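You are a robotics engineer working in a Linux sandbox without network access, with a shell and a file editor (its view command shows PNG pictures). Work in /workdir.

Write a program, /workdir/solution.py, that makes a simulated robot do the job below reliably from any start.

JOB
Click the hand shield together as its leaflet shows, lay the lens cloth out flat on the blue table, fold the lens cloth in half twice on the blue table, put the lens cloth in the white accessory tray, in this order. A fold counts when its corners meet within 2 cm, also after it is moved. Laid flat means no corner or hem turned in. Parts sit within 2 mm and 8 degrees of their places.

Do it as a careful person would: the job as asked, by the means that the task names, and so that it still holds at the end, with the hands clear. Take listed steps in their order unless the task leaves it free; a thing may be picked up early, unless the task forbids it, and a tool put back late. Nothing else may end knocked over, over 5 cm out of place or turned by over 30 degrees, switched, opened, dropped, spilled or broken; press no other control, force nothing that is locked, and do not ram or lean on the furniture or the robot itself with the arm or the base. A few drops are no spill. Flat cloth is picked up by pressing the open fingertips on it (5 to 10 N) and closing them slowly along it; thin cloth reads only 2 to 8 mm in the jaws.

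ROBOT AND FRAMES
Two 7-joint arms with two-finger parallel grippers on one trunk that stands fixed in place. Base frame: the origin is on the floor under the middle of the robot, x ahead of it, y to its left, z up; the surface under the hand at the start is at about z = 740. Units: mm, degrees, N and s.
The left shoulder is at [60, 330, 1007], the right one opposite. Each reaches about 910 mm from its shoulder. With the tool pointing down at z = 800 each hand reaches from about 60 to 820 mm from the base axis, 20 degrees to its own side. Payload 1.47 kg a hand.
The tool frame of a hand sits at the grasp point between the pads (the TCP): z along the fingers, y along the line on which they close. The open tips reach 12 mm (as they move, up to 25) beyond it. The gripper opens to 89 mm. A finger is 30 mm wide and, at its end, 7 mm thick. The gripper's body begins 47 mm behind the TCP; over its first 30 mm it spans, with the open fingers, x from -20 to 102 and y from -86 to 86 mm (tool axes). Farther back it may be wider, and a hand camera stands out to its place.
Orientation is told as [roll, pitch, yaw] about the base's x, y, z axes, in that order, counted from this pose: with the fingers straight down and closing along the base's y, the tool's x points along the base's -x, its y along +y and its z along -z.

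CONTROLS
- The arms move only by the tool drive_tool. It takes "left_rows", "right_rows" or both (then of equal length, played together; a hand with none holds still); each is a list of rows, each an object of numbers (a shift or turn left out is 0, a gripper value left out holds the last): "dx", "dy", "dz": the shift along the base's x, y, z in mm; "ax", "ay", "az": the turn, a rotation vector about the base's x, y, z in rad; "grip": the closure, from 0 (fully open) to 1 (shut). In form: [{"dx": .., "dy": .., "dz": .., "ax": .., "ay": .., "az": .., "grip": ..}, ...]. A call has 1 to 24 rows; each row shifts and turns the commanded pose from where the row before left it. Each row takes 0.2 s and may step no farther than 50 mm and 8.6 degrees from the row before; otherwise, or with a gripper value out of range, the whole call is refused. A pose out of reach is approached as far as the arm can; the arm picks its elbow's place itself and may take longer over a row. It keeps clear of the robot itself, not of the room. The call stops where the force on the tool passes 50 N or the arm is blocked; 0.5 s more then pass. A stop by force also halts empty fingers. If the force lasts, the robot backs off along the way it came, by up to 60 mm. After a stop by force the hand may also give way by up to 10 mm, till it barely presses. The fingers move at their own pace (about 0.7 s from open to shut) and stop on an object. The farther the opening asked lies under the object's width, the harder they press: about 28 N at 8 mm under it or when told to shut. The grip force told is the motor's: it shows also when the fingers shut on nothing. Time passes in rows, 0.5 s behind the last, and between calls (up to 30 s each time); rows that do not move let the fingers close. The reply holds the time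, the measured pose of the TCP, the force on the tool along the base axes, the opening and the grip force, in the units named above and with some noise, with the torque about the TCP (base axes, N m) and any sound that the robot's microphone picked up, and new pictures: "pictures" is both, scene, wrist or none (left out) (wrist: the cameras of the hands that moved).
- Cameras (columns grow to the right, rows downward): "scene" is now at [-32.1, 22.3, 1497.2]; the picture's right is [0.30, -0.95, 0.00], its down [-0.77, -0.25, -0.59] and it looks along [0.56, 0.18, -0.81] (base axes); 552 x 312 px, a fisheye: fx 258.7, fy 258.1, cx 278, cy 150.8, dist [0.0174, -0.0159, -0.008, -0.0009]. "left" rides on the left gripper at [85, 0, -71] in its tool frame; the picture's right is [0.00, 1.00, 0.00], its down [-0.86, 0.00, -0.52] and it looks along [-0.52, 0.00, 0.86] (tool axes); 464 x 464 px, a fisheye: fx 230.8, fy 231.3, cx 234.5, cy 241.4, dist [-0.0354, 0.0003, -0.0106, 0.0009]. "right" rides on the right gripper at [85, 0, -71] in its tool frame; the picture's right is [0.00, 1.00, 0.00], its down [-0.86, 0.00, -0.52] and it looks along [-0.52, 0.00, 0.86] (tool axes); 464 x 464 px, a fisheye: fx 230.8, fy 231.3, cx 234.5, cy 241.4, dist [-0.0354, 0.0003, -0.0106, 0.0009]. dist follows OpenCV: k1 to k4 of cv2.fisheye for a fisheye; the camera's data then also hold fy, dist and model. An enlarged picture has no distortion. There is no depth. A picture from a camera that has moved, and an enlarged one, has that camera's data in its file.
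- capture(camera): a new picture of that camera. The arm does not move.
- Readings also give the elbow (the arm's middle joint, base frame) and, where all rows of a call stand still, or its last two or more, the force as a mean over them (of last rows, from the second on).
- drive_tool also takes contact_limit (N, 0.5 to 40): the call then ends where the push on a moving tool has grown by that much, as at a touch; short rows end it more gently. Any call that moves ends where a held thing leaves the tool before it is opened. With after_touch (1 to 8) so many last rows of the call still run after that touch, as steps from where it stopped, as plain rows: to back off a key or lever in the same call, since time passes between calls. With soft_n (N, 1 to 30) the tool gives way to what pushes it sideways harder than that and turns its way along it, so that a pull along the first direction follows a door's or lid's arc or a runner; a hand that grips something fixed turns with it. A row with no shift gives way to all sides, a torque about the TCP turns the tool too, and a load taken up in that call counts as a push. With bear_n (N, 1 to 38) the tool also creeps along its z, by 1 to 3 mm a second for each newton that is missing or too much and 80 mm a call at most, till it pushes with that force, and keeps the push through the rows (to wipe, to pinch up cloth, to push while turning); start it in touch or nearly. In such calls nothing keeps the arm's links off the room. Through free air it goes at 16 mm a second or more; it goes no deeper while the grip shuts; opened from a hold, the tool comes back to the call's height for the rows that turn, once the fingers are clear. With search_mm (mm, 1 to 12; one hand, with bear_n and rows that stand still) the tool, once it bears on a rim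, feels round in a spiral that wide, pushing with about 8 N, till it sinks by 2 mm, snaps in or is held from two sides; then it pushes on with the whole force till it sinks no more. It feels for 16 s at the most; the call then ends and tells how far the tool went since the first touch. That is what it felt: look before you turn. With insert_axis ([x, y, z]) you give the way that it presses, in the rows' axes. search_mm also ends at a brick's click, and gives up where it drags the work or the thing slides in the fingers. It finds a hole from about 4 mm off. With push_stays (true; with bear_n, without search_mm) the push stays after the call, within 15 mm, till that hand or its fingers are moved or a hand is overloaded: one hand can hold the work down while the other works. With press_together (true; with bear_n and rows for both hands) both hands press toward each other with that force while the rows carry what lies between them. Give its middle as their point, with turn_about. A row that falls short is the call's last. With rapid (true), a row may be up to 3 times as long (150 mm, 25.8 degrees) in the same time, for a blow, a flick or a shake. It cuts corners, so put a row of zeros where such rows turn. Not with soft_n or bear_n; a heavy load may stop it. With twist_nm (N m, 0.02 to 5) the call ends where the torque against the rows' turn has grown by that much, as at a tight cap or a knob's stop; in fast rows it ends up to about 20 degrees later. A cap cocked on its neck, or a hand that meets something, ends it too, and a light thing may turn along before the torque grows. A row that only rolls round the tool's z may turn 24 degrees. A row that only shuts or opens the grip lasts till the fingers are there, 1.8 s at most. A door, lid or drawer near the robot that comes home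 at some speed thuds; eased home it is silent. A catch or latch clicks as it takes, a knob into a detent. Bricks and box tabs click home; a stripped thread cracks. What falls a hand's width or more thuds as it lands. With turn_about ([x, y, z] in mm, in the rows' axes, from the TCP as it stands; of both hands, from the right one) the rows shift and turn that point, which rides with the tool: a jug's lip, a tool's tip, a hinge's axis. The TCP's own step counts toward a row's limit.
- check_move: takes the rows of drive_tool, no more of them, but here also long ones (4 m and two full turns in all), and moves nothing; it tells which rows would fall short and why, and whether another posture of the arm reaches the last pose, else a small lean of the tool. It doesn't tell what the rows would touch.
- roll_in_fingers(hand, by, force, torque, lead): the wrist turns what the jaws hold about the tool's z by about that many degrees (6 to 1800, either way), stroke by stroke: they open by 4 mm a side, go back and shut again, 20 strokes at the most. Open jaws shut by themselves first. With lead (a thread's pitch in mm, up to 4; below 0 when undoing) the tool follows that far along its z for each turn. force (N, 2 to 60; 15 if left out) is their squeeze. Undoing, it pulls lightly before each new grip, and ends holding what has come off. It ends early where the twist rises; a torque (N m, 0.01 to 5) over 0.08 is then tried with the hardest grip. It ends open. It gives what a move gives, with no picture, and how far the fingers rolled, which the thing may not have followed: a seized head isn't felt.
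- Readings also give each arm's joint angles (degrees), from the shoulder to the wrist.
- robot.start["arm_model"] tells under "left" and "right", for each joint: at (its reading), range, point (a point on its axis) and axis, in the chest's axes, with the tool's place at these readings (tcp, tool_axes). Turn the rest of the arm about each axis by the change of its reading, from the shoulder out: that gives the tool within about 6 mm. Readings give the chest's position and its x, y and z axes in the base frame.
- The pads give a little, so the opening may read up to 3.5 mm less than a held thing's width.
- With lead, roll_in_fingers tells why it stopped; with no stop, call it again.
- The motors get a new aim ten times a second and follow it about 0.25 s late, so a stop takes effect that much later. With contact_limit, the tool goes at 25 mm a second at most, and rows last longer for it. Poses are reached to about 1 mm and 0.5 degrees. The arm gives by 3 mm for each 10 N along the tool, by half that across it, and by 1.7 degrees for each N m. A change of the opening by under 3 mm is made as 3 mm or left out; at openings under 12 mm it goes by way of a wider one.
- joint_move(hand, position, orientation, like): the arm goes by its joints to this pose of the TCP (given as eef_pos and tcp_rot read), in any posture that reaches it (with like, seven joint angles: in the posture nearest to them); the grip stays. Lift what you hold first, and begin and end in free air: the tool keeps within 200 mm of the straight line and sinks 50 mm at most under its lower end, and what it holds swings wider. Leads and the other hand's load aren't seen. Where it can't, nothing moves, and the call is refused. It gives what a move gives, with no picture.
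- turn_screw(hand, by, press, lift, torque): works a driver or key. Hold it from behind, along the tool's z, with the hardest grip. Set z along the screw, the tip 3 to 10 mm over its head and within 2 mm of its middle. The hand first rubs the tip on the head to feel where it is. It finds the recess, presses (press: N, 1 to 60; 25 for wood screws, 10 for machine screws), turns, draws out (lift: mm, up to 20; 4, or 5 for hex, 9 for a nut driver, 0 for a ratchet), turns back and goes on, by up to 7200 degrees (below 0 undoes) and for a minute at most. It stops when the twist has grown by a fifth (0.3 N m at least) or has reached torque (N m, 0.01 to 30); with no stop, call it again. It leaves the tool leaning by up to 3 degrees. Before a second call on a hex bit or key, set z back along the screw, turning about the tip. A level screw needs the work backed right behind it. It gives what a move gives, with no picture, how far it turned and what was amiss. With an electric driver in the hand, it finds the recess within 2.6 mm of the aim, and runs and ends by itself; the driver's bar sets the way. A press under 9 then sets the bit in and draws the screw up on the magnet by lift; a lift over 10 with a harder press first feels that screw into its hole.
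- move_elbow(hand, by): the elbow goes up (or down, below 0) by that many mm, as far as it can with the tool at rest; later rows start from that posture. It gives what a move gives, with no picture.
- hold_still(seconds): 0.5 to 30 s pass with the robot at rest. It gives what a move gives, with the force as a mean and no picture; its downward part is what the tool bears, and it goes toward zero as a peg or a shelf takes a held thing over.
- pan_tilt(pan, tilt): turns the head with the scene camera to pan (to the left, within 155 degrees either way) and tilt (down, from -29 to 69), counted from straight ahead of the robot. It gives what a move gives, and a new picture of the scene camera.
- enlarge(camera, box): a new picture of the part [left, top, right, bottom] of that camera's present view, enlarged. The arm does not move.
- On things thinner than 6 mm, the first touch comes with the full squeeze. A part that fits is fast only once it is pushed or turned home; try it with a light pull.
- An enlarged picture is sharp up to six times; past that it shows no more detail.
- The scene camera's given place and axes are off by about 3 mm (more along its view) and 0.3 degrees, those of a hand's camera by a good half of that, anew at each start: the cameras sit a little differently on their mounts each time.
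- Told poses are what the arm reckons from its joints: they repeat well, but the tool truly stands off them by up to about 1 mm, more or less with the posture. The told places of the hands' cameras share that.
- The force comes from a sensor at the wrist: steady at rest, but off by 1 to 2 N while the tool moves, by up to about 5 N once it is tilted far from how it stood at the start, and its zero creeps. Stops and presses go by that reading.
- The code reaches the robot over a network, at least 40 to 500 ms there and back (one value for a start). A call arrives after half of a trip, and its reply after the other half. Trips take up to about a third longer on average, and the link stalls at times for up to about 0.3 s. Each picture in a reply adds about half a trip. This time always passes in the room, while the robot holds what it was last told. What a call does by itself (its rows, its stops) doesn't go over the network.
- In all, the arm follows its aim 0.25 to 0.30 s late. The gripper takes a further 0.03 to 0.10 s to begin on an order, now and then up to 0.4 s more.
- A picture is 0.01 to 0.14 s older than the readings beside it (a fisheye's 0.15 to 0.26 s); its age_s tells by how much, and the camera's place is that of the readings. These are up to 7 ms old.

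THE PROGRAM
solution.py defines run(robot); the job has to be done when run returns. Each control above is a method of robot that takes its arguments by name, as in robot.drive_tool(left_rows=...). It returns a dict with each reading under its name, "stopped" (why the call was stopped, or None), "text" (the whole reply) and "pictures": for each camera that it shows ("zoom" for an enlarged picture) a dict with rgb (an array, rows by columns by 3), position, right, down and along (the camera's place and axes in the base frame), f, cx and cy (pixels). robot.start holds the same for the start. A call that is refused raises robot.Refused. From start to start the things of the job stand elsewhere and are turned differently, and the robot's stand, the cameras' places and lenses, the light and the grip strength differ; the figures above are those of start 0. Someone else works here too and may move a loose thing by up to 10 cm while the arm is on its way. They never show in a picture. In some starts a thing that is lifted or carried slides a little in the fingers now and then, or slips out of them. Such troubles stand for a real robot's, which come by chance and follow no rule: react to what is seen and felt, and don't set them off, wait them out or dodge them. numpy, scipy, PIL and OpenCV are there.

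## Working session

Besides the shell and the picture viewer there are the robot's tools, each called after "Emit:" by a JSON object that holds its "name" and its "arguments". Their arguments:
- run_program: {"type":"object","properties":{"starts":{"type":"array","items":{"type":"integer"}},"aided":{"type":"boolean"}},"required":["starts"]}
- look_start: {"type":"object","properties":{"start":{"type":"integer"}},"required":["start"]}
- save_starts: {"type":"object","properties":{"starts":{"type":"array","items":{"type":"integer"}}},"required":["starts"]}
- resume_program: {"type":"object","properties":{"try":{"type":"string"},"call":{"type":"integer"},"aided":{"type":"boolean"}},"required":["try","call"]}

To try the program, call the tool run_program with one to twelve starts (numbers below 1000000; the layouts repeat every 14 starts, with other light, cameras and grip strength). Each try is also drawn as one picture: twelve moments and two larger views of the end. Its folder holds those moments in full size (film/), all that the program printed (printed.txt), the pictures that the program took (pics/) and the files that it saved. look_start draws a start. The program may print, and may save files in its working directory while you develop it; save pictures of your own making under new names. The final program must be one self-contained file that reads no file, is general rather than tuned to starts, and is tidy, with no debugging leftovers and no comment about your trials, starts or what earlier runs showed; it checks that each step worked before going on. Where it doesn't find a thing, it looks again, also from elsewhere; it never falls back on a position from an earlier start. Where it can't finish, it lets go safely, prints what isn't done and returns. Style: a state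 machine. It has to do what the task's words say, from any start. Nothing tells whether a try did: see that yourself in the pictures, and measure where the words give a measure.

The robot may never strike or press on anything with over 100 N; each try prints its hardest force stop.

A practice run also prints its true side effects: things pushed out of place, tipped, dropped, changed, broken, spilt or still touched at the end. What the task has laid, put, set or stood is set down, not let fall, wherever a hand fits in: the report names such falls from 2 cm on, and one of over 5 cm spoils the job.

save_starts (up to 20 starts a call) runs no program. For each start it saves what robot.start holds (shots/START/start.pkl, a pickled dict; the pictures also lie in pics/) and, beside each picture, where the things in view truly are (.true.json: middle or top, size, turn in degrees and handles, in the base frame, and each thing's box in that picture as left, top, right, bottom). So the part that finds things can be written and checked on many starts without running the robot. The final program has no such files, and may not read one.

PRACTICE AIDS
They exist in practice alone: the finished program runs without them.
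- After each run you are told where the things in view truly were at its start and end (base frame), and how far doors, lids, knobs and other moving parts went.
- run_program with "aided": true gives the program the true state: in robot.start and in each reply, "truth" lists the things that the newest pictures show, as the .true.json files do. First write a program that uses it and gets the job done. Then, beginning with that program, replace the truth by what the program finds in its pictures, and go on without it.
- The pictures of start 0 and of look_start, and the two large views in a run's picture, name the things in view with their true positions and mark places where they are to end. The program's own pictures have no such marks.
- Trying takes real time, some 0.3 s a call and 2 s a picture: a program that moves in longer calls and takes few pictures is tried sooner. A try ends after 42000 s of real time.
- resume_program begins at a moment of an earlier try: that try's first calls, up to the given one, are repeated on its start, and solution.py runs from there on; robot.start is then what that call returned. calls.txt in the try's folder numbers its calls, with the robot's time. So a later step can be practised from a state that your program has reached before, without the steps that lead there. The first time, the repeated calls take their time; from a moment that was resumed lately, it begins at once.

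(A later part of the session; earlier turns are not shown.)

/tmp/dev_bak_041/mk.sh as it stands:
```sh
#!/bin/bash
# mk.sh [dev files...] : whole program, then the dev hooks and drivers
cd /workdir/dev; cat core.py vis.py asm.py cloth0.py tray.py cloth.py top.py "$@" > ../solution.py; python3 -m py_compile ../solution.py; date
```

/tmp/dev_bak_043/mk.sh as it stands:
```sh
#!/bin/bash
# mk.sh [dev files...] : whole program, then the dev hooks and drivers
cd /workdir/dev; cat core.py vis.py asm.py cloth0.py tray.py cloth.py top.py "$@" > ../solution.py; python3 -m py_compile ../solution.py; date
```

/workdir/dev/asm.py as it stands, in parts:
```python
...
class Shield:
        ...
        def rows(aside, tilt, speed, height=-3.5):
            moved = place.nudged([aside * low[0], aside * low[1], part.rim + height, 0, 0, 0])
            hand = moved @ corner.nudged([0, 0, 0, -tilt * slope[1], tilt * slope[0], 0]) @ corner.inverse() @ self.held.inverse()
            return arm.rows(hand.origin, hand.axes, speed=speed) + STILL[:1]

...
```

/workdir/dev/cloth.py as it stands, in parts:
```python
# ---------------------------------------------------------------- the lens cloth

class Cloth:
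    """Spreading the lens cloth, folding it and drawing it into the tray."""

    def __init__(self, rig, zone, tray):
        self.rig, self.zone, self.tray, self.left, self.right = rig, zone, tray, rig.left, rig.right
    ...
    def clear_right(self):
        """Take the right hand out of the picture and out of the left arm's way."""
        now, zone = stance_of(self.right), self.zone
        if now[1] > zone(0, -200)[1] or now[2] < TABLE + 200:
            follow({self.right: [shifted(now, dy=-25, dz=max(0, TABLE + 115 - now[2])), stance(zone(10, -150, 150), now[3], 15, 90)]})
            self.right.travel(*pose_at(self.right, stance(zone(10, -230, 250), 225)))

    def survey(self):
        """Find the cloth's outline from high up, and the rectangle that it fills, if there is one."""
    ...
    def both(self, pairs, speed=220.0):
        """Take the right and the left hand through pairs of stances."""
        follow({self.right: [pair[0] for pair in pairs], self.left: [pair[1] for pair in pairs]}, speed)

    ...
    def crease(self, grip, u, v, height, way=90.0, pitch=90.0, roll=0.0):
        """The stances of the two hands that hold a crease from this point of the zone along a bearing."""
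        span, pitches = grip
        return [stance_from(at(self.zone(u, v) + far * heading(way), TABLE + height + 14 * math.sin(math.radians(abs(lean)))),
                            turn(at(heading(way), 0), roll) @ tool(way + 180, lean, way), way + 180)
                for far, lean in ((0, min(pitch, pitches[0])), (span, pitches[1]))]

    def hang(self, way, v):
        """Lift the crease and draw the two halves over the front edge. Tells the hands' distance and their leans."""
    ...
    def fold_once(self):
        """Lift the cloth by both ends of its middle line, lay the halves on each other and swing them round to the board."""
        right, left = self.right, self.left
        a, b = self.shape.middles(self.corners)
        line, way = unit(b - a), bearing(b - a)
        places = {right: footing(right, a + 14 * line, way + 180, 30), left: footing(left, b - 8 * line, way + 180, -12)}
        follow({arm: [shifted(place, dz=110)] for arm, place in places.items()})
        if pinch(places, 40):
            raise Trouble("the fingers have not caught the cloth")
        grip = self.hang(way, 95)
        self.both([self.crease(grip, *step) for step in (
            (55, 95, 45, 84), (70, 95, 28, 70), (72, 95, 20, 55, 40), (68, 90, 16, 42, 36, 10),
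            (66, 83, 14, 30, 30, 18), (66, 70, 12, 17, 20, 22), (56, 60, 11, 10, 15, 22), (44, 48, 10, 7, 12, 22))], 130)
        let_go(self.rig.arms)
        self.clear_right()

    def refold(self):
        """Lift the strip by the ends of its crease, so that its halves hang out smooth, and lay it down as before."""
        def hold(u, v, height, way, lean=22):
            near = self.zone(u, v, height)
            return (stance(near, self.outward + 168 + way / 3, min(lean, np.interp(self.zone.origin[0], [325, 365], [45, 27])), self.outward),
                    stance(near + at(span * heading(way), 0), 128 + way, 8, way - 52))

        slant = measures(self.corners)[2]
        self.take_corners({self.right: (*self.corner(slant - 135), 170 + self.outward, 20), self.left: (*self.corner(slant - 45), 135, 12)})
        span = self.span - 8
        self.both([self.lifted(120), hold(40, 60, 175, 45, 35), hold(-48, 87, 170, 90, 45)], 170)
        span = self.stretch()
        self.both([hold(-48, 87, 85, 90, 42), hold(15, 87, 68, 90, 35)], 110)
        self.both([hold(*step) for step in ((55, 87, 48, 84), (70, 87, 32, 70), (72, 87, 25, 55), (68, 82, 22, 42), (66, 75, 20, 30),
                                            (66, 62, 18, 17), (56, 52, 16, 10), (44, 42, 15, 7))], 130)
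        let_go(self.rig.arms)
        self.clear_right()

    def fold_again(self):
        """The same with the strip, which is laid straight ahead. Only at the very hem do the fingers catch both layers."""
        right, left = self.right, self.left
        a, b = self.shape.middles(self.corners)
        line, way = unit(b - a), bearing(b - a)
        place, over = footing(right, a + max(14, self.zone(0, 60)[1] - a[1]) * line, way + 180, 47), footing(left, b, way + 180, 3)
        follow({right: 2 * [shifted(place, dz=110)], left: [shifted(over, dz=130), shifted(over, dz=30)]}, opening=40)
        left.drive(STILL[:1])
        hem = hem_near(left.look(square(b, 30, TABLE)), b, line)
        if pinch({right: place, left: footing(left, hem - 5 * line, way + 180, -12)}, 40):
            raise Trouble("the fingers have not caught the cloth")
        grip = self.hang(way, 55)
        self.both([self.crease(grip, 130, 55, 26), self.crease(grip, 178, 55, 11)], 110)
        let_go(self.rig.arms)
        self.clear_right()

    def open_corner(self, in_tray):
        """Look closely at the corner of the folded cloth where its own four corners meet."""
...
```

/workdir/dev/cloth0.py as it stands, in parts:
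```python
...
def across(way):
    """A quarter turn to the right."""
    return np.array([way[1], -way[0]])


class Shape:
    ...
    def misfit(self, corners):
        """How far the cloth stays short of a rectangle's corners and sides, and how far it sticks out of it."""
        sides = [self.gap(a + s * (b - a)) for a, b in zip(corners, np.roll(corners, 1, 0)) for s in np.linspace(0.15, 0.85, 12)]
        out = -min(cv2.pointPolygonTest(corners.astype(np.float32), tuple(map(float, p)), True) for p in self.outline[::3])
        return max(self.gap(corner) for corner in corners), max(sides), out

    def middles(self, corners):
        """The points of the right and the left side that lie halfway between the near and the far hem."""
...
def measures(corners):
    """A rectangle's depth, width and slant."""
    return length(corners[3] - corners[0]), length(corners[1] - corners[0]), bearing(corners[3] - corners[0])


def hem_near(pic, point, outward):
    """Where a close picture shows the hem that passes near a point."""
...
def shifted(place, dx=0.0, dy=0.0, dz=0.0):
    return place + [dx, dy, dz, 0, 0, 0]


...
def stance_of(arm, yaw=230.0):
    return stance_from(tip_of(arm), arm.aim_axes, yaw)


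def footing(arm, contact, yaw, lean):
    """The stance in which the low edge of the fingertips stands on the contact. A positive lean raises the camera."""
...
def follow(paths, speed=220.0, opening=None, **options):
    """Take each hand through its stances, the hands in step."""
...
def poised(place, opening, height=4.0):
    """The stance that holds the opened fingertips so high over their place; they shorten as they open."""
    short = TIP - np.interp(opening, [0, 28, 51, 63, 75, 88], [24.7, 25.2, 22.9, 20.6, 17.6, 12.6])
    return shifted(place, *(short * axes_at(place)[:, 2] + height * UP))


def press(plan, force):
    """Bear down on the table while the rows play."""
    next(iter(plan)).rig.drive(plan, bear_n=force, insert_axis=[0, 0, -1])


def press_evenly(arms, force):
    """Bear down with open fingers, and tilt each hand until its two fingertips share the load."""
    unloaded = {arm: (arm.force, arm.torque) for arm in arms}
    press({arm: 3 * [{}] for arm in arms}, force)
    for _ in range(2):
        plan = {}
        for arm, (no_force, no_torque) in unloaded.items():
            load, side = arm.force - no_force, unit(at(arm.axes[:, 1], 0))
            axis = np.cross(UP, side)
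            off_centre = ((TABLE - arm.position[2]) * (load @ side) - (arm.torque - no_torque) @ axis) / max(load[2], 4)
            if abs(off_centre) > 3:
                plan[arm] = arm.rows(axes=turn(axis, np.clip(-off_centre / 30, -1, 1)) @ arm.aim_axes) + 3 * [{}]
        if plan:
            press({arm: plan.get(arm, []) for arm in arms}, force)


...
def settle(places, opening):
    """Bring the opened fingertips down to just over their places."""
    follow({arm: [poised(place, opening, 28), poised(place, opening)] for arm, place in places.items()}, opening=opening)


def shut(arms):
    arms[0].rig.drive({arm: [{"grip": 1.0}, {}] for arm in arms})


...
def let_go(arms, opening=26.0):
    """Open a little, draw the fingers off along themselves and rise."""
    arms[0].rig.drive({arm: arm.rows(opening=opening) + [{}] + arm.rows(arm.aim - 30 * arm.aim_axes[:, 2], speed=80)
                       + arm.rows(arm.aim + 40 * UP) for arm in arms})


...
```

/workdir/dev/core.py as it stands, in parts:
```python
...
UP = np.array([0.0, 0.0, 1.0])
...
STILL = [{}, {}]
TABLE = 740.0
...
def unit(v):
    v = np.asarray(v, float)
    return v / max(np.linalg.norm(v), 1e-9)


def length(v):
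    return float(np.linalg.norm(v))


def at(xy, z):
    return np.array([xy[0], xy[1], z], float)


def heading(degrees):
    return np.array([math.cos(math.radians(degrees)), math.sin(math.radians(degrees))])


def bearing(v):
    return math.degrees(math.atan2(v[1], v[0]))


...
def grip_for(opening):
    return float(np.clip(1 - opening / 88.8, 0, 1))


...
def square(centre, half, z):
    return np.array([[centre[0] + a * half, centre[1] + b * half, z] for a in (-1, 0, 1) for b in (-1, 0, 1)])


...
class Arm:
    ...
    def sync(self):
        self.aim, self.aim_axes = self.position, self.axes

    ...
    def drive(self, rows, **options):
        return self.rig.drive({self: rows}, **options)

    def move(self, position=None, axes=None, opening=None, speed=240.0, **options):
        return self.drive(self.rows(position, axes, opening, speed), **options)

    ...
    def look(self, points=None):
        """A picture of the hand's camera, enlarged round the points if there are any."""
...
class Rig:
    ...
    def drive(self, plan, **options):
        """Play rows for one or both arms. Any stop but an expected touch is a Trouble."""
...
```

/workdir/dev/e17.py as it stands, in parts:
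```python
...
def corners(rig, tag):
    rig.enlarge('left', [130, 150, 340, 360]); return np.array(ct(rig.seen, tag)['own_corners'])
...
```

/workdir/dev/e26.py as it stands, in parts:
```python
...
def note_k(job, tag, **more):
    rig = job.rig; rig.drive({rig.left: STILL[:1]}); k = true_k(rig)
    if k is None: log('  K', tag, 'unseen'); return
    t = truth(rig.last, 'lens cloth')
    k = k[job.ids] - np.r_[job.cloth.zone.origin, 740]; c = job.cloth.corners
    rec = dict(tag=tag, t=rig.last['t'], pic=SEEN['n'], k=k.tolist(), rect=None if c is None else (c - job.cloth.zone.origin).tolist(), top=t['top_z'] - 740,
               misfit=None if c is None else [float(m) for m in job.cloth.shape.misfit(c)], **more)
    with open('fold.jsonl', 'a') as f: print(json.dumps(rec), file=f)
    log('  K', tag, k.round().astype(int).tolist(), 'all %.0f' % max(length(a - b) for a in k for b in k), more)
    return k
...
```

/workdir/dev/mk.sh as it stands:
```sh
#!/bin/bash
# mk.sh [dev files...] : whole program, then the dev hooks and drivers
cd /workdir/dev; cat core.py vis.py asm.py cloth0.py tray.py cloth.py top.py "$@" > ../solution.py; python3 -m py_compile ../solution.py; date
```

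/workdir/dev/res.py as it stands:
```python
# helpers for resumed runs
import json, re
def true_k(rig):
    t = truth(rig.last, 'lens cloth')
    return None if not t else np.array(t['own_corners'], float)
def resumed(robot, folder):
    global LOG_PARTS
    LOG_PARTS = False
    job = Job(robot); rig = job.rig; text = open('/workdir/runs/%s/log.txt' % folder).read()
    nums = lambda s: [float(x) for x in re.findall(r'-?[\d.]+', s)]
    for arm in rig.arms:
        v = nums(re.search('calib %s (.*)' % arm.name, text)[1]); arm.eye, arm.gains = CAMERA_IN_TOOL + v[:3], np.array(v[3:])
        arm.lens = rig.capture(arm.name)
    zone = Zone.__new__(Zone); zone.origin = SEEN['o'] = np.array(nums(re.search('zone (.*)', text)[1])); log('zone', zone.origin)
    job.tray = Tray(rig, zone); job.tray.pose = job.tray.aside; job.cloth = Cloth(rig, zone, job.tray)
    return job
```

```bash
cd /workdir/dev; cp cloth.py cloth_044.py; cp cloth0.py cloth0_044.py; cp top.py top_044.py
python3 - <<'EOF'
import re
s=open('cloth.py').read()
# drop refold
i=s.index('    def refold(self):'); j=s.index('    def fold_again(self):')
s=s[:i]+s[j:]
s=s.replace('''        a, b = self.shape.middles(self.corners)
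        line, way = unit(b - a), bearing(b - a)
        places = {right: footing(right, a + 14 * line, way + 180, 30), left: footing(left, b - 8 * line, way + 180, -12)}
''','''        a, b = self.shape.middles(self.corners) - STAGGER * unit(self.corners[3] - self.corners[0])
        line, way = unit(b - a), bearing(b - a)
        places = {right: footing(right, a + 14 * line, way + 180, 30), left: footing(left, b - 8 * line, way + 180, -12)}
''')
s=s.replace('''# ---------------------------------------------------------------- the lens cloth

''','''# ---------------------------------------------------------------- the lens cloth

STAGGER = 5.0


''')
open('cloth.py','w').write(s)
EOF
cat > fx.py <<'EOF'
# fold experiments on resumed runs
class Lab:
    def __init__(self, robot, folder, ids=None):
        self.job = resumed(robot, folder); self.rig, self.cloth = self.job.rig, self.job.cloth; self.ids = ids
        if ids is None:
            self.rig.drive({self.rig.left: STILL[:1]}); k = true_k(self.rig); c = k[:, :2].mean(0)
            self.ids = [int(np.argmax((k[:, :2] - c) @ heading(a))) for a in (-135, 135, -45, 45)]
    def say(self, tag, *more, still=True):
        if still: self.rig.drive({self.rig.left: STILL[:1]})
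        k = true_k(self.rig)[self.ids] - np.r_[self.cloth.zone.origin, 740]
        print(tag, 't%.0f' % self.rig.last['t'], str(k.round().astype(int).tolist()).replace(', ', ','), 'all %.0f' % max(length(a - b) for a in k for b in k), *more); return k
    def size(self):
        c = self.cloth; return '' if c.corners is None else '%s %s' % (np.round(measures(c.corners)), np.round(c.shape.misfit(c.corners)))
    def fold1(self):
        c = self.cloth; c.survey(); c.fold_once(); c.survey(); self.strip()
    def strip(self):
        c = self.cloth; k = self.k = self.say('strip', self.size(), still=False) if False else self.say('strip', self.size())
        U = unit(c.corners[3] - c.corners[0]); A = np.array([U, -across(U)]); print('   L-T', np.round(A @ (k[2] - k[0])[:2]), np.round(A @ (k[3] - k[1])[:2]))
    def fold2(self, oL=40, lean=-12, inset=5, force=8, du=0, oR=40, even=True):
        cloth, rig = self.cloth, self.rig; R, L = rig.right, rig.left
        a, b = cloth.shape.middles(cloth.corners)
        line, way = unit(b - a), bearing(b - a); a, b = a + du * across(line), b + du * across(line)
        pr, over = footing(R, a + max(14, cloth.zone(0, 60)[1] - a[1]) * line, way + 180, 47), footing(L, b, way + 180, 3)
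        follow({R: 2 * [shifted(pr, dz=110)], L: [shifted(over, dz=130), shifted(over, dz=30)]}, opening=40)
        L.drive(STILL[:1])
        hem = hem_near(L.look(square(b, 30, TABLE)), b, line)
        pl = footing(L, hem - inset * line, way + 180, lean)
        if (oR, oL) != (40, 40): rig.drive({R: R.rows(opening=oR), L: L.rows(opening=oL)})
        follow({R: [poised(pr, oR, 28), poised(pr, oR)], L: [poised(pl, oL, 28), poised(pl, oL)]})
        press_evenly([R, L], force) if even else press({R: 3 * [{}], L: 3 * [{}]}, force)
        with suppress(Slip):
            if oL > 60: press({R: STILL, L: [{'grip': grip_for(36)}, {}]}, force); L.move(L.aim + 4.5 * UP)
            shut([R, L]); rig.drive({arm: arm.rows(arm.aim + 12 * UP, count=2) for arm in (R, L)})
        R.sync(); L.sync(); k = self.say('pinched', R.opening, L.opening); U = across(line); m = (k - self.k)[:, :2] @ U
        print('   T in %.0f %.0f  L in %.0f %.0f' % (m[0], -m[1], m[2], -m[3]))
        grip = cloth.hang(way, 55)
        cloth.both([cloth.crease(grip, 130, 55, 26), cloth.crease(grip, 178, 55, 11)], 110); self.say('laid')
        let_go(rig.arms); cloth.clear_right(); cloth.survey(); self.say('packet', self.size())
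    def corner(self, in_tray=False):
        c = self.cloth.open_corner(in_tray); self.say('corner', 'scatter %.1f curl %.1f' % (c.scatter, c.curl), 'top', np.round(c.top - self.cloth.zone.origin), 'lower', [np.round(p - self.cloth.zone.origin).tolist() for p in c.lower]); return c
EOF
cat > e27.py <<'EOF'
def run(robot):
    lab = Lab(robot, '044_start148'); lab.fold1(); print('ids', lab.ids); lab.fold2(inset=3.5); lab.corner()
EOF
./mk.sh dbg.py res.py fx.py e27.py
```

```text
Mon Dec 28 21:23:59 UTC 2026
```

Emit:
{"name": "resume_program", "arguments": {"try": "044_start148", "call": 125, "aided": true}}

```text
start 148: the program ran to its end; ended at 293 s after 44 calls; force stops 0; side effects: hs tray was pushed out of place; picture: runs/048_start148/film.png
truly, at the start (base frame, mm): clear cover glass middle [690.0, -138.0, 759.0], turned -90.0 degrees; dark green filter glass middle [610.0, -138.0, 759.0], turned -90.0 degrees; clear cover glass middle [530.0, -138.0, 759.0], turned -90.0 degrees; yellow glass retainer middle [448.0, -138.0, 756.0], turned -90.0 degrees; black shield grip middle [434.0, 55.0, 771.0], turned 0.0 degrees; lens cloth middle [574.0, 271.0, 760.0], its own corners [[549.0, 383.0, 741.0], [624.0, 298.0, 742.0], [525.0, 169.0, 755.0], [575.0, 186.0, 791.0]], 21% lying open; blue table top [720.0, 340.0, 740.0], turned -90.0 degrees; white accessory tray top [552.0, 615.0, 744.0], turned -71.0 degrees; short kitting board middle [570.0, -20.0, 749.0], turned -90.0 degrees; hand shield middle [604.0, 58.0, 766.0], turned -90.0 degrees
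truly, at the end (base frame, mm): clear cover glass middle [690.0, -138.0, 759.0], turned -90.0 degrees; dark green filter glass middle [610.0, -138.0, 759.0], turned -90.0 degrees; clear cover glass middle [530.0, -138.0, 759.0], turned -90.0 degrees; yellow glass retainer middle [448.0, -138.0, 756.0], turned -90.0 degrees; black shield grip middle [434.0, 55.0, 771.0], turned 0.0 degrees; lens cloth middle [484.0, 254.0, 747.0], its own corners [[423.0, 331.0, 741.0], [421.0, 338.0, 741.0], [381.0, 237.0, 745.0], [385.0, 265.0, 745.0]], 28% lying open; blue table top [720.0, 340.0, 740.0], turned -90.0 degrees; white accessory tray top [501.0, 685.0, 744.0], turned -90.0 degrees; short kitting board middle [570.0, -20.0, 749.0], turned -90.0 degrees; hand shield middle [604.0, 58.0, 766.0], turned -90.0 degrees; white accessory tray middle [501.0, 685.0, 755.0], turned -90.0 degrees
strip t250 [[6,178,1],[297,196,18],[1,175,1],[294,206,1]] all 297 [300. 148.   6.] [9. 3. 4.]
   L-T [-5. -2.] [-2. 10.]
ids [1, 0, 2, 3]
pinched t268 [[19,175,1],[279,198,16],[15,173,1],[280,204,1]] all 267 2.2 2.2
   T in 13 18  L in 14 14
laid t276 [[50,165,1],[51,159,1],[9,64,5],[13,92,5]] all 109
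packet t288 [[49,166,1],[51,159,1],[9,65,5],[13,93,5]] all 109 [164. 160.   4.] [21. 17. 26.]
corner t292 [[49,166,1],[51,159,1],[9,65,5],[13,93,5]] all 109 scatter 0.0 curl 0.0 top [ 49. 165.] lower []
```

```bash
cd /workdir; grep -v '^t[0-9]' runs/048_start148/log.txt | cut -c1-160; cut -c1-110 runs/048_start148/calls.txt | tail -45
```

```text
zone [371.84445589 171.9091014 ]
  pic 001_survey cloth [[12,311,15],[19,25,1],[317,40,1],[298,327,15]] top 15 open 0.99 pairs 286 287 | 298 286 all 411
  shape t211 area 0.97 rect [[24,23],[8,314],[304,330],[320,39]] size [297. 291.   3.] misfit [4. 3. 2.]
  even r -18/9N -11/8N 8/8N l -19/9N 3/9N 4/9N
  shut 5.8s r=1.9/28 l=4.1/10
  pinch 40 r[164  57]=1.9/28 l[151 300]=2.2/6
  ct hang cloth [[-28,370,-44],[-9,75,-61],[-8,72,-59],[-8,363,-54]] top 82 open 0.17 pairs 296 291 | 3 23 all 299
  pic 002_survey cloth [[297,196,18],[6,178,1],[1,175,1],[294,206,1]] top 18 open 0.51 pairs 292 294 | 5 19 all 297
  shape t249 area 0.50 rect [[15,32],[0,179],[298,210],[314,63]] size [300. 148.   6.] misfit [9. 3. 4.]
  pic 003_fold2 cloth [[297,196,18],[6,178,1],[1,175,1],[294,206,1]] top 18 open 0.51 pairs 292 294 | 5 19 all 297
  hem moved -1.0
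  even r -3/7N 2/9N 2/8N l -7/10N -5/8N -5/8N
  shut 5.8s r=3.0/11 l=2.2/4
  ct hang cloth [[-8,143,-55],[-28,147,-52],[-64,60,-79],[-38,74,-84]] top 88 open 0.15 pairs 20 29 | 97 80 all 102
  pic 004_survey cloth [[51,159,1],[49,166,1],[9,65,5],[13,93,5]] top 26 open 0.28 pairs 7 28 | 108 76 all 108
  shape t287 area 0.29 rect [[40,1],[29,161],[193,173],[204,13]] size [164. 160.   4.] misfit [21. 17. 26.]
  pic 005_open_corner cloth [[51,159,1],[49,166,1],[9,65,5],[13,93,5]] top 26 open 0.28 pairs 7 28 | 108 76 all 108
125 208.2 s drive_tool
126 208.3 s capture
127 208.5 s capture
128 209.3 s drive_tool
129 210.6 s drive_tool
130 210.6 s capture
131 214.1 s drive_tool
132 215.3 s drive_tool
133 216.6 s drive_tool
134 218.0 s drive_tool
135 219.4 s drive_tool
136 225.2 s drive_tool
137 226.2 s drive_tool
138 230.2 s drive_tool
139 233.0 s drive_tool
140 238.8 s drive_tool
141 241.7 s drive_tool
142 243.4 s drive_tool
143 245.7 s drive_tool
144 248.8 s drive_tool
145 248.9 s capture
146 249.8 s drive_tool
147 253.7 s drive_tool
148 254.5 s drive_tool
149 254.5 s enlarge
150 255.8 s drive_tool
151 257.0 s drive_tool
152 258.5 s drive_tool
153 259.9 s drive_tool
154 265.7 s drive_tool
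155 266.8 s drive_tool
156 267.6 s drive_tool
157 270.8 s drive_tool
158 272.8 s drive_tool
159 275.2 s drive_tool
160 276.1 s drive_tool
161 278.9 s drive_tool
162 281.1 s drive_tool
163 284.1 s drive_tool
164 287.3 s drive_tool
165 287.4 s capture
166 288.3 s drive_tool
167 291.5 s drive_tool
168 291.6 s enlarge
169 292.5 s drive_tool
```

```bash
cd /workdir; python3 dev/pv.py 2 25 0.1 48:148:3 44:148:21
```

```text
(no output)
```

View /workdir/pics/m.png

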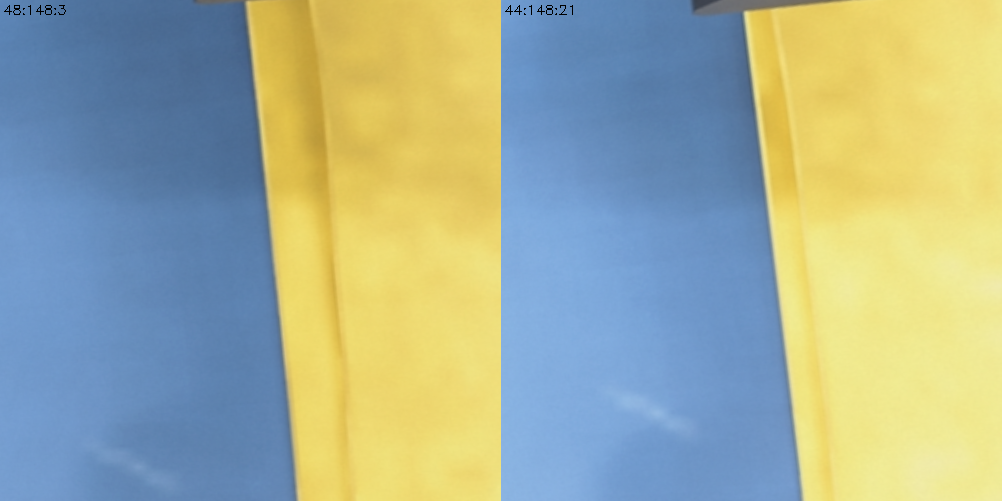

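```bash
cd /workdir/dev; cat > e27.py <<'EOF'
def run(robot):
    lab = Lab(robot, '044_start148', [1, 0, 2, 3]); lab.cloth.survey(); lab.strip(); lab.fold2(oL=74, inset=5); lab.corner()
EOF
./mk.sh dbg.py res.py fx.py e27.py
```

```text
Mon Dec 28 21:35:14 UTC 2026
```

Emit:
{"name": "resume_program", "arguments": {"try": "048_start148", "call": 146, "aided": true}}

```text
start 148: the program ran to its end; ended at 299 s after 31 calls; force stops 0; side effects: hs tray was pushed out of place; picture: runs/049_start148/film.png
truly, at the start (base frame, mm): clear cover glass middle [690.0, -138.0, 759.0], turned -90.0 degrees; dark green filter glass middle [610.0, -138.0, 759.0], turned -90.0 degrees; clear cover glass middle [530.0, -138.0, 759.0], turned -90.0 degrees; yellow glass retainer middle [448.0, -138.0, 756.0], turned -90.0 degrees; black shield grip middle [434.0, 55.0, 771.0], turned 0.0 degrees; lens cloth middle [574.0, 271.0, 760.0], its own corners [[549.0, 383.0, 741.0], [624.0, 298.0, 742.0], [525.0, 169.0, 755.0], [575.0, 186.0, 791.0]], 21% lying open; blue table top [720.0, 340.0, 740.0], turned -90.0 degrees; white accessory tray top [552.0, 615.0, 744.0], turned -71.0 degrees; short kitting board middle [570.0, -20.0, 749.0], turned -90.0 degrees; hand shield middle [604.0, 58.0, 766.0], turned -90.0 degrees
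truly, at the end (base frame, mm): clear cover glass middle [690.0, -138.0, 759.0], turned -90.0 degrees; dark green filter glass middle [610.0, -138.0, 759.0], turned -90.0 degrees; clear cover glass middle [530.0, -138.0, 759.0], turned -90.0 degrees; yellow glass retainer middle [448.0, -138.0, 756.0], turned -90.0 degrees; black shield grip middle [434.0, 55.0, 771.0], turned 0.0 degrees; lens cloth middle [498.0, 276.0, 744.0], its own corners [[449.0, 357.0, 741.0], [439.0, 351.0, 742.0], [408.0, 339.0, 741.0], [441.0, 351.0, 741.0]], 28% lying open; blue table top [720.0, 340.0, 740.0], turned -90.0 degrees; white accessory tray top [501.0, 685.0, 744.0], turned -90.0 degrees; short kitting board middle [570.0, -20.0, 749.0], turned -90.0 degrees; hand shield middle [604.0, 58.0, 766.0], turned -90.0 degrees; white accessory tray middle [501.0, 685.0, 755.0], turned -90.0 degrees
strip t252 [[6,178,1],[297,196,18],[1,175,1],[294,206,1]] all 297 [300. 148.   6.] [10.  3.  3.]
   L-T [-5. -2.] [-2. 10.]
pinched t275 [[36,185,1],[258,213,16],[19,178,1],[260,216,1]] all 244 1.5 3.0
   T in 31 37  L in 18 33
laid t283 [[68,179,2],[77,185,1],[37,167,1],[69,179,1]] all 44
packet t295 [[67,179,2],[77,185,1],[36,167,1],[69,179,1]] all 45 [167. 155.  -3.] [13.  7.  5.]
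corner t299 [[67,179,2],[77,185,1],[36,167,1],[69,179,1]] all 45 scatter 43.4 curl 0.0 top [ 69. 179.] lower [[77.0, 185.0], [37.0, 168.0]]
```

```bash
cd /workdir; grep -E 'even|shut|hem' runs/049_start148/log.txt | cut -c1-160
```

```text
  hem moved -1.2
  even r 11/8N 2/9N 5/8N l -24/10N 12/8N -16/9N
  shut 5.8s r=2.2/3 l=3.0/28
```

```bash
cd /workdir/dev; python3 - <<'EOF'
s=open('cloth0.py').read()
s=s.replace("np.clip(-off_centre / 30, -1, 1)","np.clip(-off_centre / (0.9 * arm.opening), -1, 1)")
open('cloth0.py','w').write(s)
s=open('fx.py').read()
s=s.replace("oR=40, even=True):","oR=40, even=True, again=(), lay=True, always=False):")
s=s.replace("if oL > 60: press({R: STILL, L: [{'grip': grip_for(36)}, {}]}, force); L.move(L.aim + 4.5 * UP)","if oL > 50: press({R: STILL, L: [{'grip': grip_for(36)}, {}]}, force); L.move(L.aim + (4.5 if oL > 60 else 2.2) * UP)")
s=s.replace("""        grip = cloth.hang(way, 55)
""","""        for n, o in enumerate(again):
            if L.opening > 2.75 and not (always and n == 0): break
            with suppress(Slip):
                follow({R: [shifted(stance_of(R), dz=-8 if n == 0 else 0)], L: [poised(pl, o, 5)]})
                L.drive(L.rows(opening=o)); press_evenly([L], force); shut([L]); L.move(L.aim + 12 * UP)
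            L.sync(); m = (self.say('again', R.opening, L.opening) - self.k)[:, :2] @ U
            print('   T in %.0f %.0f  L in %.0f %.0f' % (m[0], -m[1], m[2], -m[3]))
        grip = cloth.hang(way, 55)
""")
s=s.replace("self.say('laid')\n","self.say('laid')\n        if not lay: return\n")
open('fx.py','w').write(s)
EOF
cat > e27.py <<'EOF'
def run(robot):
    lab = Lab(robot, '044_start148', [1, 0, 2, 3]); lab.cloth.survey(); lab.strip(); lab.fold2(inset=5, again=(42, 42), lay=False)
EOF
./mk.sh dbg.py res.py fx.py e27.py
```

```text
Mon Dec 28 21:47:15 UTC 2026
```

Emit:
{"name": "resume_program", "arguments": {"try": "048_start148", "call": 146, "aided": true}}

```text
start 148: the program ran to its end; ended at 300 s after 35 calls; force stops 0; side effects: hs tray was pushed out of place; hs cloth is still touched; picture: runs/050_start148/film.png
truly, at the start (base frame, mm): clear cover glass middle [690.0, -138.0, 759.0], turned -90.0 degrees; dark green filter glass middle [610.0, -138.0, 759.0], turned -90.0 degrees; clear cover glass middle [530.0, -138.0, 759.0], turned -90.0 degrees; yellow glass retainer middle [448.0, -138.0, 756.0], turned -90.0 degrees; black shield grip middle [434.0, 55.0, 771.0], turned 0.0 degrees; lens cloth middle [574.0, 271.0, 760.0], its own corners [[549.0, 383.0, 741.0], [624.0, 298.0, 742.0], [525.0, 169.0, 755.0], [575.0, 186.0, 791.0]], 21% lying open; blue table top [720.0, 340.0, 740.0], turned -90.0 degrees; white accessory tray top [552.0, 615.0, 744.0], turned -71.0 degrees; short kitting board middle [570.0, -20.0, 749.0], turned -90.0 degrees; hand shield middle [604.0, 58.0, 766.0], turned -90.0 degrees
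truly, at the end (base frame, mm): clear cover glass middle [690.0, -138.0, 759.0], turned -90.0 degrees; dark green filter glass middle [610.0, -138.0, 759.0], turned -90.0 degrees; clear cover glass middle [530.0, -138.0, 759.0], turned -90.0 degrees; yellow glass retainer middle [448.0, -138.0, 756.0], turned -90.0 degrees; black shield grip middle [434.0, 55.0, 771.0], turned 0.0 degrees; lens cloth middle [476.0, 245.0, 749.0], its own corners [[457.0, 376.0, 741.0], [435.0, 347.0, 741.0], [366.0, 265.0, 741.0], [373.0, 146.0, 757.0]], 36% lying open; blue table top [720.0, 340.0, 740.0], turned -90.0 degrees; white accessory tray top [501.0, 685.0, 744.0], turned -90.0 degrees; hand shield middle [604.0, 58.0, 766.0], turned -90.0 degrees; short kitting board middle [570.0, -20.0, 749.0], turned -90.0 degrees; shield leaflet middle [873.0, 232.0, 873.0], turned -88.0 degrees; white accessory tray middle [501.0, 685.0, 755.0], turned -90.0 degrees
strip t252 [[6,178,1],[297,196,18],[1,175,1],[294,206,1]] all 297 [300. 148.   6.] [10.  3.  3.]
   L-T [-5. -2.] [-2. 10.]
pinched t270 [[20,171,2],[281,197,17],[7,163,1],[291,201,1]] all 287 1.5 2.2
   T in 13 16  L in 5 3
again t280 [[37,186,1],[262,210,15],[8,162,1],[285,205,1]] all 280 1.5 1.9
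   T in 32 34  L in 6 9
again t290 [[49,196,1],[256,213,16],[9,163,1],[279,210,1]] all 274 1.5 9.2
   T in 45 39  L in 7 15
laid t300 [[63,175,1],[85,204,1],[-6,93,1],[1,-26,17]] all 245
```

```bash
cd /workdir; grep -E 'even|shut|hem' runs/050_start148/log.txt | cut -c1-160
```

```text
  hem moved -0.8
  even r -21/8N -13/9N -0/9N l 2/10N 8/8N 9/8N
  shut 5.8s r=1.5/28 l=2.2/5
  even l -7/9N -4/8N -1/8N
  shut 2.2s l=1.9/28
  even l 7/9N -4/8N -6/8N
  shut 1.8s l=9.6/28
```

```bash
cd /workdir/dev; python3 - <<'EOF'
s=open('fx.py').read()
s=s.replace("always=False):","always=False, push=0, push_force=5):")
s=s.replace("""        pl = footing(L, hem - inset * line, way + 180, lean)
""","""        if push:
            settle({L: footing(L, hem - 18 * line, way + 180, -12)}, 40); press({L: 3 * [{}]}, push_force)
            press({L: L.rows(L.aim - at(push * line, 0), speed=30) + [{}]}, push_force)
            follow({L: [shifted(stance_of(L), dz=15), shifted(over, dz=30)]}); self.strip()
            hem = hem_near(L.look(square(b, 30, TABLE)), hem, line)
        pl = footing(L, hem - inset * line, way + 180, lean)
""")
open('fx.py','w').write(s)
EOF
cat > e27.py <<'EOF'
def run(robot):
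    lab = Lab(robot, '044_start148', [1, 0, 2, 3]); lab.cloth.survey(); lab.strip(); lab.fold2(inset=7, push=9); lab.corner()
EOF
./mk.sh dbg.py res.py fx.py e27.py
```

```text
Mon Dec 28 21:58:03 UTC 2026
```

Emit:
{"name": "resume_program", "arguments": {"try": "048_start148", "call": 146, "aided": true}}

```text
start 148: the program ran to its end; ended at 303 s after 34 calls; force stops 0; side effects: hs tray was pushed out of place; picture: runs/051_start148/film.png
truly, at the start (base frame, mm): clear cover glass middle [690.0, -138.0, 759.0], turned -90.0 degrees; dark green filter glass middle [610.0, -138.0, 759.0], turned -90.0 degrees; clear cover glass middle [530.0, -138.0, 759.0], turned -90.0 degrees; yellow glass retainer middle [448.0, -138.0, 756.0], turned -90.0 degrees; black shield grip middle [434.0, 55.0, 771.0], turned 0.0 degrees; lens cloth middle [574.0, 271.0, 760.0], its own corners [[549.0, 383.0, 741.0], [624.0, 298.0, 742.0], [525.0, 169.0, 755.0], [575.0, 186.0, 791.0]], 21% lying open; blue table top [720.0, 340.0, 740.0], turned -90.0 degrees; white accessory tray top [552.0, 615.0, 744.0], turned -71.0 degrees; short kitting board middle [570.0, -20.0, 749.0], turned -90.0 degrees; hand shield middle [604.0, 58.0, 766.0], turned -90.0 degrees
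truly, at the end (base frame, mm): clear cover glass middle [690.0, -138.0, 759.0], turned -90.0 degrees; dark green filter glass middle [610.0, -138.0, 759.0], turned -90.0 degrees; clear cover glass middle [530.0, -138.0, 759.0], turned -90.0 degrees; yellow glass retainer middle [448.0, -138.0, 756.0], turned -90.0 degrees; black shield grip middle [434.0, 55.0, 771.0], turned 0.0 degrees; lens cloth middle [493.0, 276.0, 743.0], its own corners [[430.0, 346.0, 741.0], [432.0, 353.0, 743.0], [425.0, 349.0, 742.0], [425.0, 345.0, 741.0]], 26% lying open; blue table top [720.0, 340.0, 740.0], turned -90.0 degrees; white accessory tray top [501.0, 685.0, 744.0], turned -90.0 degrees; short kitting board middle [570.0, -20.0, 749.0], turned -90.0 degrees; hand shield middle [604.0, 58.0, 766.0], turned -90.0 degrees; white accessory tray middle [501.0, 685.0, 755.0], turned -90.0 degrees
strip t252 [[6,178,1],[297,196,18],[1,175,1],[294,206,1]] all 297 [300. 148.   6.] [10.  3.  3.]
   L-T [-5. -2.] [-2. 10.]
strip t263 [[9,178,1],[297,194,18],[4,174,1],[293,204,1]] all 294 [300. 148.   6.] [10.  3.  3.]
   L-T [-5. -3.] [-3. 10.]
pinched t276 [[30,183,1],[279,197,15],[25,180,1],[281,203,1]] all 257 2.2 3.3
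   T in 21 18  L in 21 12
laid t286 [[61,182,2],[58,174,1],[54,177,2],[54,173,1]] all 11
packet t298 [[60,181,3],[58,174,1],[53,177,2],[53,173,1]] all 11 [151. 150.  -3.] [11.  2.  4.]
corner t303 [[60,181,3],[58,174,1],[53,177,2],[53,173,1]] all 11 scatter 8.3 curl 0.0 top [ 61. 181.] lower [[54.0, 177.0]]
```

```bash
cd /workdir; grep -E 'even|shut|hem' runs/051_start148/log.txt | cut -c1-160; ls runs/051_start148/p_*; python3 dev/pv.py 3 28 0.14 51:148:2 51:148:3 51:148:5
```

```text
  hem moved -1.0
  hem moved -5.0
  even r 23/7N 8/8N 5/8N l -17/9N -2/7N -11/7N
  shut 5.9s r=3.0/6 l=3.7/6
runs/051_start148/p_001_survey.pkl
runs/051_start148/p_002_fold2.pkl
runs/051_start148/p_003_fold2.pkl
runs/051_start148/p_004_survey.pkl
runs/051_start148/p_005_open_corner.pkl
```

View /workdir/pics/m.png

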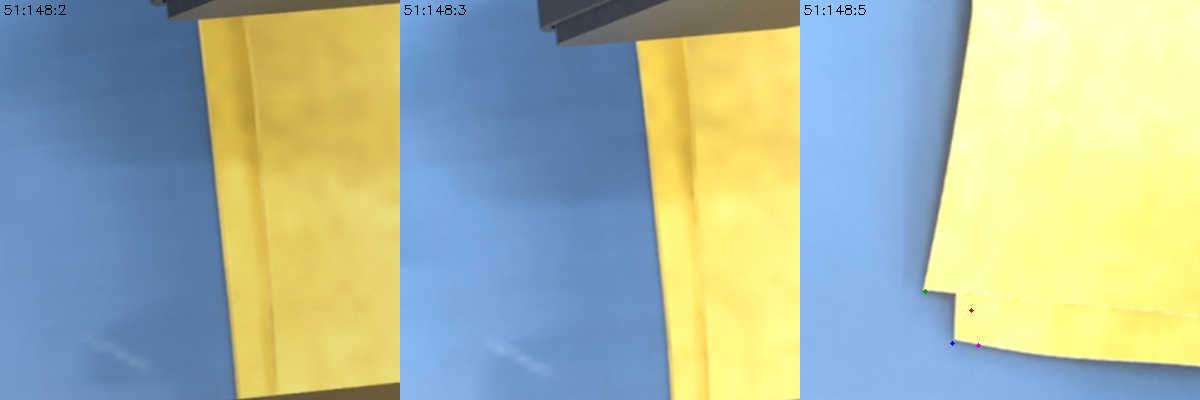

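```bash
cd /workdir/dev; cat > e27.py <<'EOF'
STAGGER = 8.5
def run(robot):
    lab = Lab(robot, '044_start148'); lab.fold1(); lab.fold2(inset=6); lab.corner()
EOF
./mk.sh dbg.py res.py fx.py e27.py
```

```text
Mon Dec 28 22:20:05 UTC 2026
```

Emit:
{"name": "resume_program", "arguments": {"try": "044_start148", "call": 125, "aided": true}}

```text
start 148: the program ran to its end; ended at 288 s after 44 calls; force stops 0; side effects: hs tray was pushed out of place; picture: runs/052_start148/film.png
truly, at the start (base frame, mm): clear cover glass middle [690.0, -138.0, 759.0], turned -90.0 degrees; dark green filter glass middle [610.0, -138.0, 759.0], turned -90.0 degrees; clear cover glass middle [530.0, -138.0, 759.0], turned -90.0 degrees; yellow glass retainer middle [448.0, -138.0, 756.0], turned -90.0 degrees; black shield grip middle [434.0, 55.0, 771.0], turned 0.0 degrees; lens cloth middle [574.0, 271.0, 760.0], its own corners [[549.0, 383.0, 741.0], [624.0, 298.0, 742.0], [525.0, 169.0, 755.0], [575.0, 186.0, 791.0]], 21% lying open; blue table top [720.0, 340.0, 740.0], turned -90.0 degrees; white accessory tray top [552.0, 615.0, 744.0], turned -71.0 degrees; short kitting board middle [570.0, -20.0, 749.0], turned -90.0 degrees; hand shield middle [604.0, 58.0, 766.0], turned -90.0 degrees
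truly, at the end (base frame, mm): clear cover glass middle [690.0, -138.0, 759.0], turned -90.0 degrees; dark green filter glass middle [610.0, -138.0, 759.0], turned -90.0 degrees; clear cover glass middle [530.0, -138.0, 759.0], turned -90.0 degrees; yellow glass retainer middle [448.0, -138.0, 756.0], turned -90.0 degrees; black shield grip middle [434.0, 55.0, 771.0], turned 0.0 degrees; lens cloth middle [490.0, 268.0, 745.0], its own corners [[415.0, 322.0, 741.0], [436.0, 343.0, 744.0], [406.0, 332.0, 741.0], [435.0, 353.0, 745.0]], 28% lying open; blue table top [720.0, 340.0, 740.0], turned -90.0 degrees; white accessory tray top [501.0, 685.0, 744.0], turned -90.0 degrees; short kitting board middle [570.0, -20.0, 749.0], turned -90.0 degrees; hand shield middle [604.0, 58.0, 766.0], turned -90.0 degrees; white accessory tray middle [501.0, 685.0, 755.0], turned -90.0 degrees
strip t248 [[9,173,2],[303,192,15],[-9,173,1],[282,220,1]] all 313 [306. 150.   8.] [12.  7. 10.]
   L-T [-18.   3.] [-17.  31.]
pinched t262 [[26,173,2],[282,190,16],[9,170,1],[255,222,1]] all 274 1.9 2.2
   T in 17 21  L in 17 26
laid t272 [[66,165,4],[45,144,1],[36,152,1],[63,176,6]] all 37
packet t284 [[64,171,4],[43,150,1],[34,160,1],[63,181,5]] all 37 [157. 163.   0.] [18.  8.  4.]
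corner t288 [[64,171,4],[43,150,1],[34,160,1],[63,181,5]] all 37 scatter 36.6 curl 0.0 top [ 66. 170.] lower [[65.0, 180.0], [34.0, 160.0]]
```

```bash
cd /workdir; d=$(ls -d runs/0[5-9]* | tail -1); echo $d; grep -E 'even|shut|hem|ct hang' $d/log.txt | cut -c1-160; ls $d/p_*
```

```text
runs/052_start148
  even r -3/8N 4/8N -1/9N l -17/8N -4/8N -1/8N
  shut 5.8s r=3.7/28 l=4.1/9
  ct hang cloth [[-30,369,-39],[-12,76,-50],[-8,66,-61],[-8,355,-62]] top 80 open 0.17 pairs 293 289 | 15 34 all 304
  hem moved -1.0
  even r -12/6N 1/8N 8/8N l 8/9N 18/8N 6/7N
  shut 1.8s r=1.9/28 l=4.8/19
  ct hang cloth [[-6,138,-65],[-26,163,-41],[-18,150,-75],[-24,174,-49]] top 86 open 0.10 pairs 40 35 | 37 43 all 43
runs/052_start148/p_001_survey.pkl
runs/052_start148/p_002_survey.pkl
runs/052_start148/p_003_fold2.pkl
runs/052_start148/p_004_survey.pkl
runs/052_start148/p_005_open_corner.pkl
```

```bash
cd /workdir/dev; cat > e27.py <<'EOF'
def run(robot):
    lab = Lab(robot, '044_start148', [1, 0, 2, 3]); cloth, rig = lab.cloth, lab.rig; L = rig.left
    cloth.survey(); lab.strip()
    a, b = cloth.shape.middles(cloth.corners); line, way = unit(b - a), bearing(b - a); U = across(line); k0 = lab.k; hem = b
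    for inset, force, lean in ((10, 8, -12), (10, 16, -12), (10, 4, -12), (10, 8, -30), (14, 8, -2), (10, 25, -12), (10, 8, -12)):
        over = footing(L, b, way + 180, 3); follow({L: [shifted(over, dz=30)]}, opening=40); L.drive(STILL[:1])
        hem = hem_near(L.look(square(b, 30, TABLE)), hem, line); pl = footing(L, hem - inset * line, way + 180, lean)
        settle({L: pl}, 40); press({L: 4 * [{}]}, force); t = rig.last['t']; down = L.aim.copy()
        with suppress(Slip): shut([L]); w0 = L.opening; L.move(L.aim + (8 + force / 3) * UP)
        L.sync(); L.drive(STILL[:1]); k = true_k(rig)[lab.ids] - np.r_[cloth.zone.origin, 740]; m = (k - k0)[:, :2] @ U
        print((inset, force, lean), 'w %.1f %.1f' % (w0, L.opening), 'T in %.0f %.0f  L in %.0f %.0f' % (m[0], -m[1], m[2], -m[3]), 't %.1f' % (rig.last['t'] - t))
        with suppress(Slip): L.move(down + (force / 3) * UP)
        press({L: [{}, {}, {'grip': grip_for(46)}, {}]}, 4); L.move(L.aim + 20 * UP); k0 = lab.say('   undone')
EOF
./mk.sh dbg.py res.py fx.py e27.py
```

```text
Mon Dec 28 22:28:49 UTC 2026
```

Emit:
{"name": "resume_program", "arguments": {"try": "048_start148", "call": 146, "aided": true}}

```text
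start 148: the program ran to its end; ended at 352 s after 89 calls; force stops 0; side effects: hs tray was pushed out of place; picture: runs/053_start148/film.png
truly, at the start (base frame, mm): clear cover glass middle [690.0, -138.0, 759.0], turned -90.0 degrees; dark green filter glass middle [610.0, -138.0, 759.0], turned -90.0 degrees; clear cover glass middle [530.0, -138.0, 759.0], turned -90.0 degrees; yellow glass retainer middle [448.0, -138.0, 756.0], turned -90.0 degrees; black shield grip middle [434.0, 55.0, 771.0], turned 0.0 degrees; lens cloth middle [574.0, 271.0, 760.0], its own corners [[549.0, 383.0, 741.0], [624.0, 298.0, 742.0], [525.0, 169.0, 755.0], [575.0, 186.0, 791.0]], 21% lying open; blue table top [720.0, 340.0, 740.0], turned -90.0 degrees; white accessory tray top [552.0, 615.0, 744.0], turned -71.0 degrees; short kitting board middle [570.0, -20.0, 749.0], turned -90.0 degrees; hand shield middle [604.0, 58.0, 766.0], turned -90.0 degrees
truly, at the end (base frame, mm): clear cover glass middle [690.0, -138.0, 759.0], turned -90.0 degrees; dark green filter glass middle [610.0, -138.0, 759.0], turned -90.0 degrees; clear cover glass middle [530.0, -138.0, 759.0], turned -90.0 degrees; yellow glass retainer middle [448.0, -138.0, 756.0], turned -90.0 degrees; black shield grip middle [434.0, 55.0, 771.0], turned 0.0 degrees; lens cloth middle [534.0, 311.0, 743.0], its own corners [[653.0, 387.0, 759.0], [412.0, 387.0, 741.0], [409.0, 386.0, 741.0], [658.0, 390.0, 741.0]], 46% lying open; blue table top [720.0, 340.0, 740.0], turned -90.0 degrees; white accessory tray top [501.0, 685.0, 744.0], turned -90.0 degrees; hand shield middle [604.0, 58.0, 766.0], turned -90.0 degrees; short kitting board middle [570.0, -20.0, 749.0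], turned -90.0 degrees; white accessory tray middle [501.0, 685.0, 755.0], turned -90.0 degrees; shield leaflet middle [873.0, 232.0, 873.0], turned -88.0 degrees
strip t252 [[6,178,1],[297,196,18],[1,175,1],[294,206,1]] all 297 [300. 148.   6.] [10.  3.  3.]
   L-T [-5. -2.] [-2. 10.]
(10, 8, -12) w 3.7 1.9 T in 23 20  L in 20 17 t 8.0
   undone t272 [[16,189,1],[286,210,16],[11,186,1],[287,215,1]] all 278
(10, 16, -12) w 4.8 2.2 T in 23 10  L in 15 7 t 8.0
   undone t288 [[28,203,1],[281,214,16],[22,199,1],[285,217,1]] all 264
(10, 4, -12) w 10.4 10.0 T in 17 6  L in 15 5 t 3.5
   undone t301 [[24,200,1],[293,208,16],[19,196,1],[299,209,1]] all 280
(10, 8, -30) w 11.5 11.1 T in 18 12  L in 16 12 t 3.5
   undone t314 [[23,200,1],[295,207,16],[19,197,1],[301,207,1]] all 282
(14, 8, -2) w 10.4 10.0 T in 21 17  L in 18 16 t 3.6
   undone t327 [[27,205,1],[289,211,17],[24,205,1],[296,211,1]] all 272
(10, 25, -12) w 11.1 10.7 T in 19 14  L in 19 14 t 3.5
   undone t339 [[45,217,1],[275,219,18],[42,217,1],[282,220,1]] all 240
(10, 8, -12) w 10.7 10.7 T in 17 11  L in 16 11 t 3.4
   undone t352 [[40,215,1],[281,215,19],[37,214,1],[286,218,1]] all 249
```

```bash
cd /workdir; python3 dev/pv.py 4 28 0.19 53:148:2 53:148:3 53:148:4 53:148:5 53:148:6 53:148:7 53:148:8
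```

```text
(no output)
```

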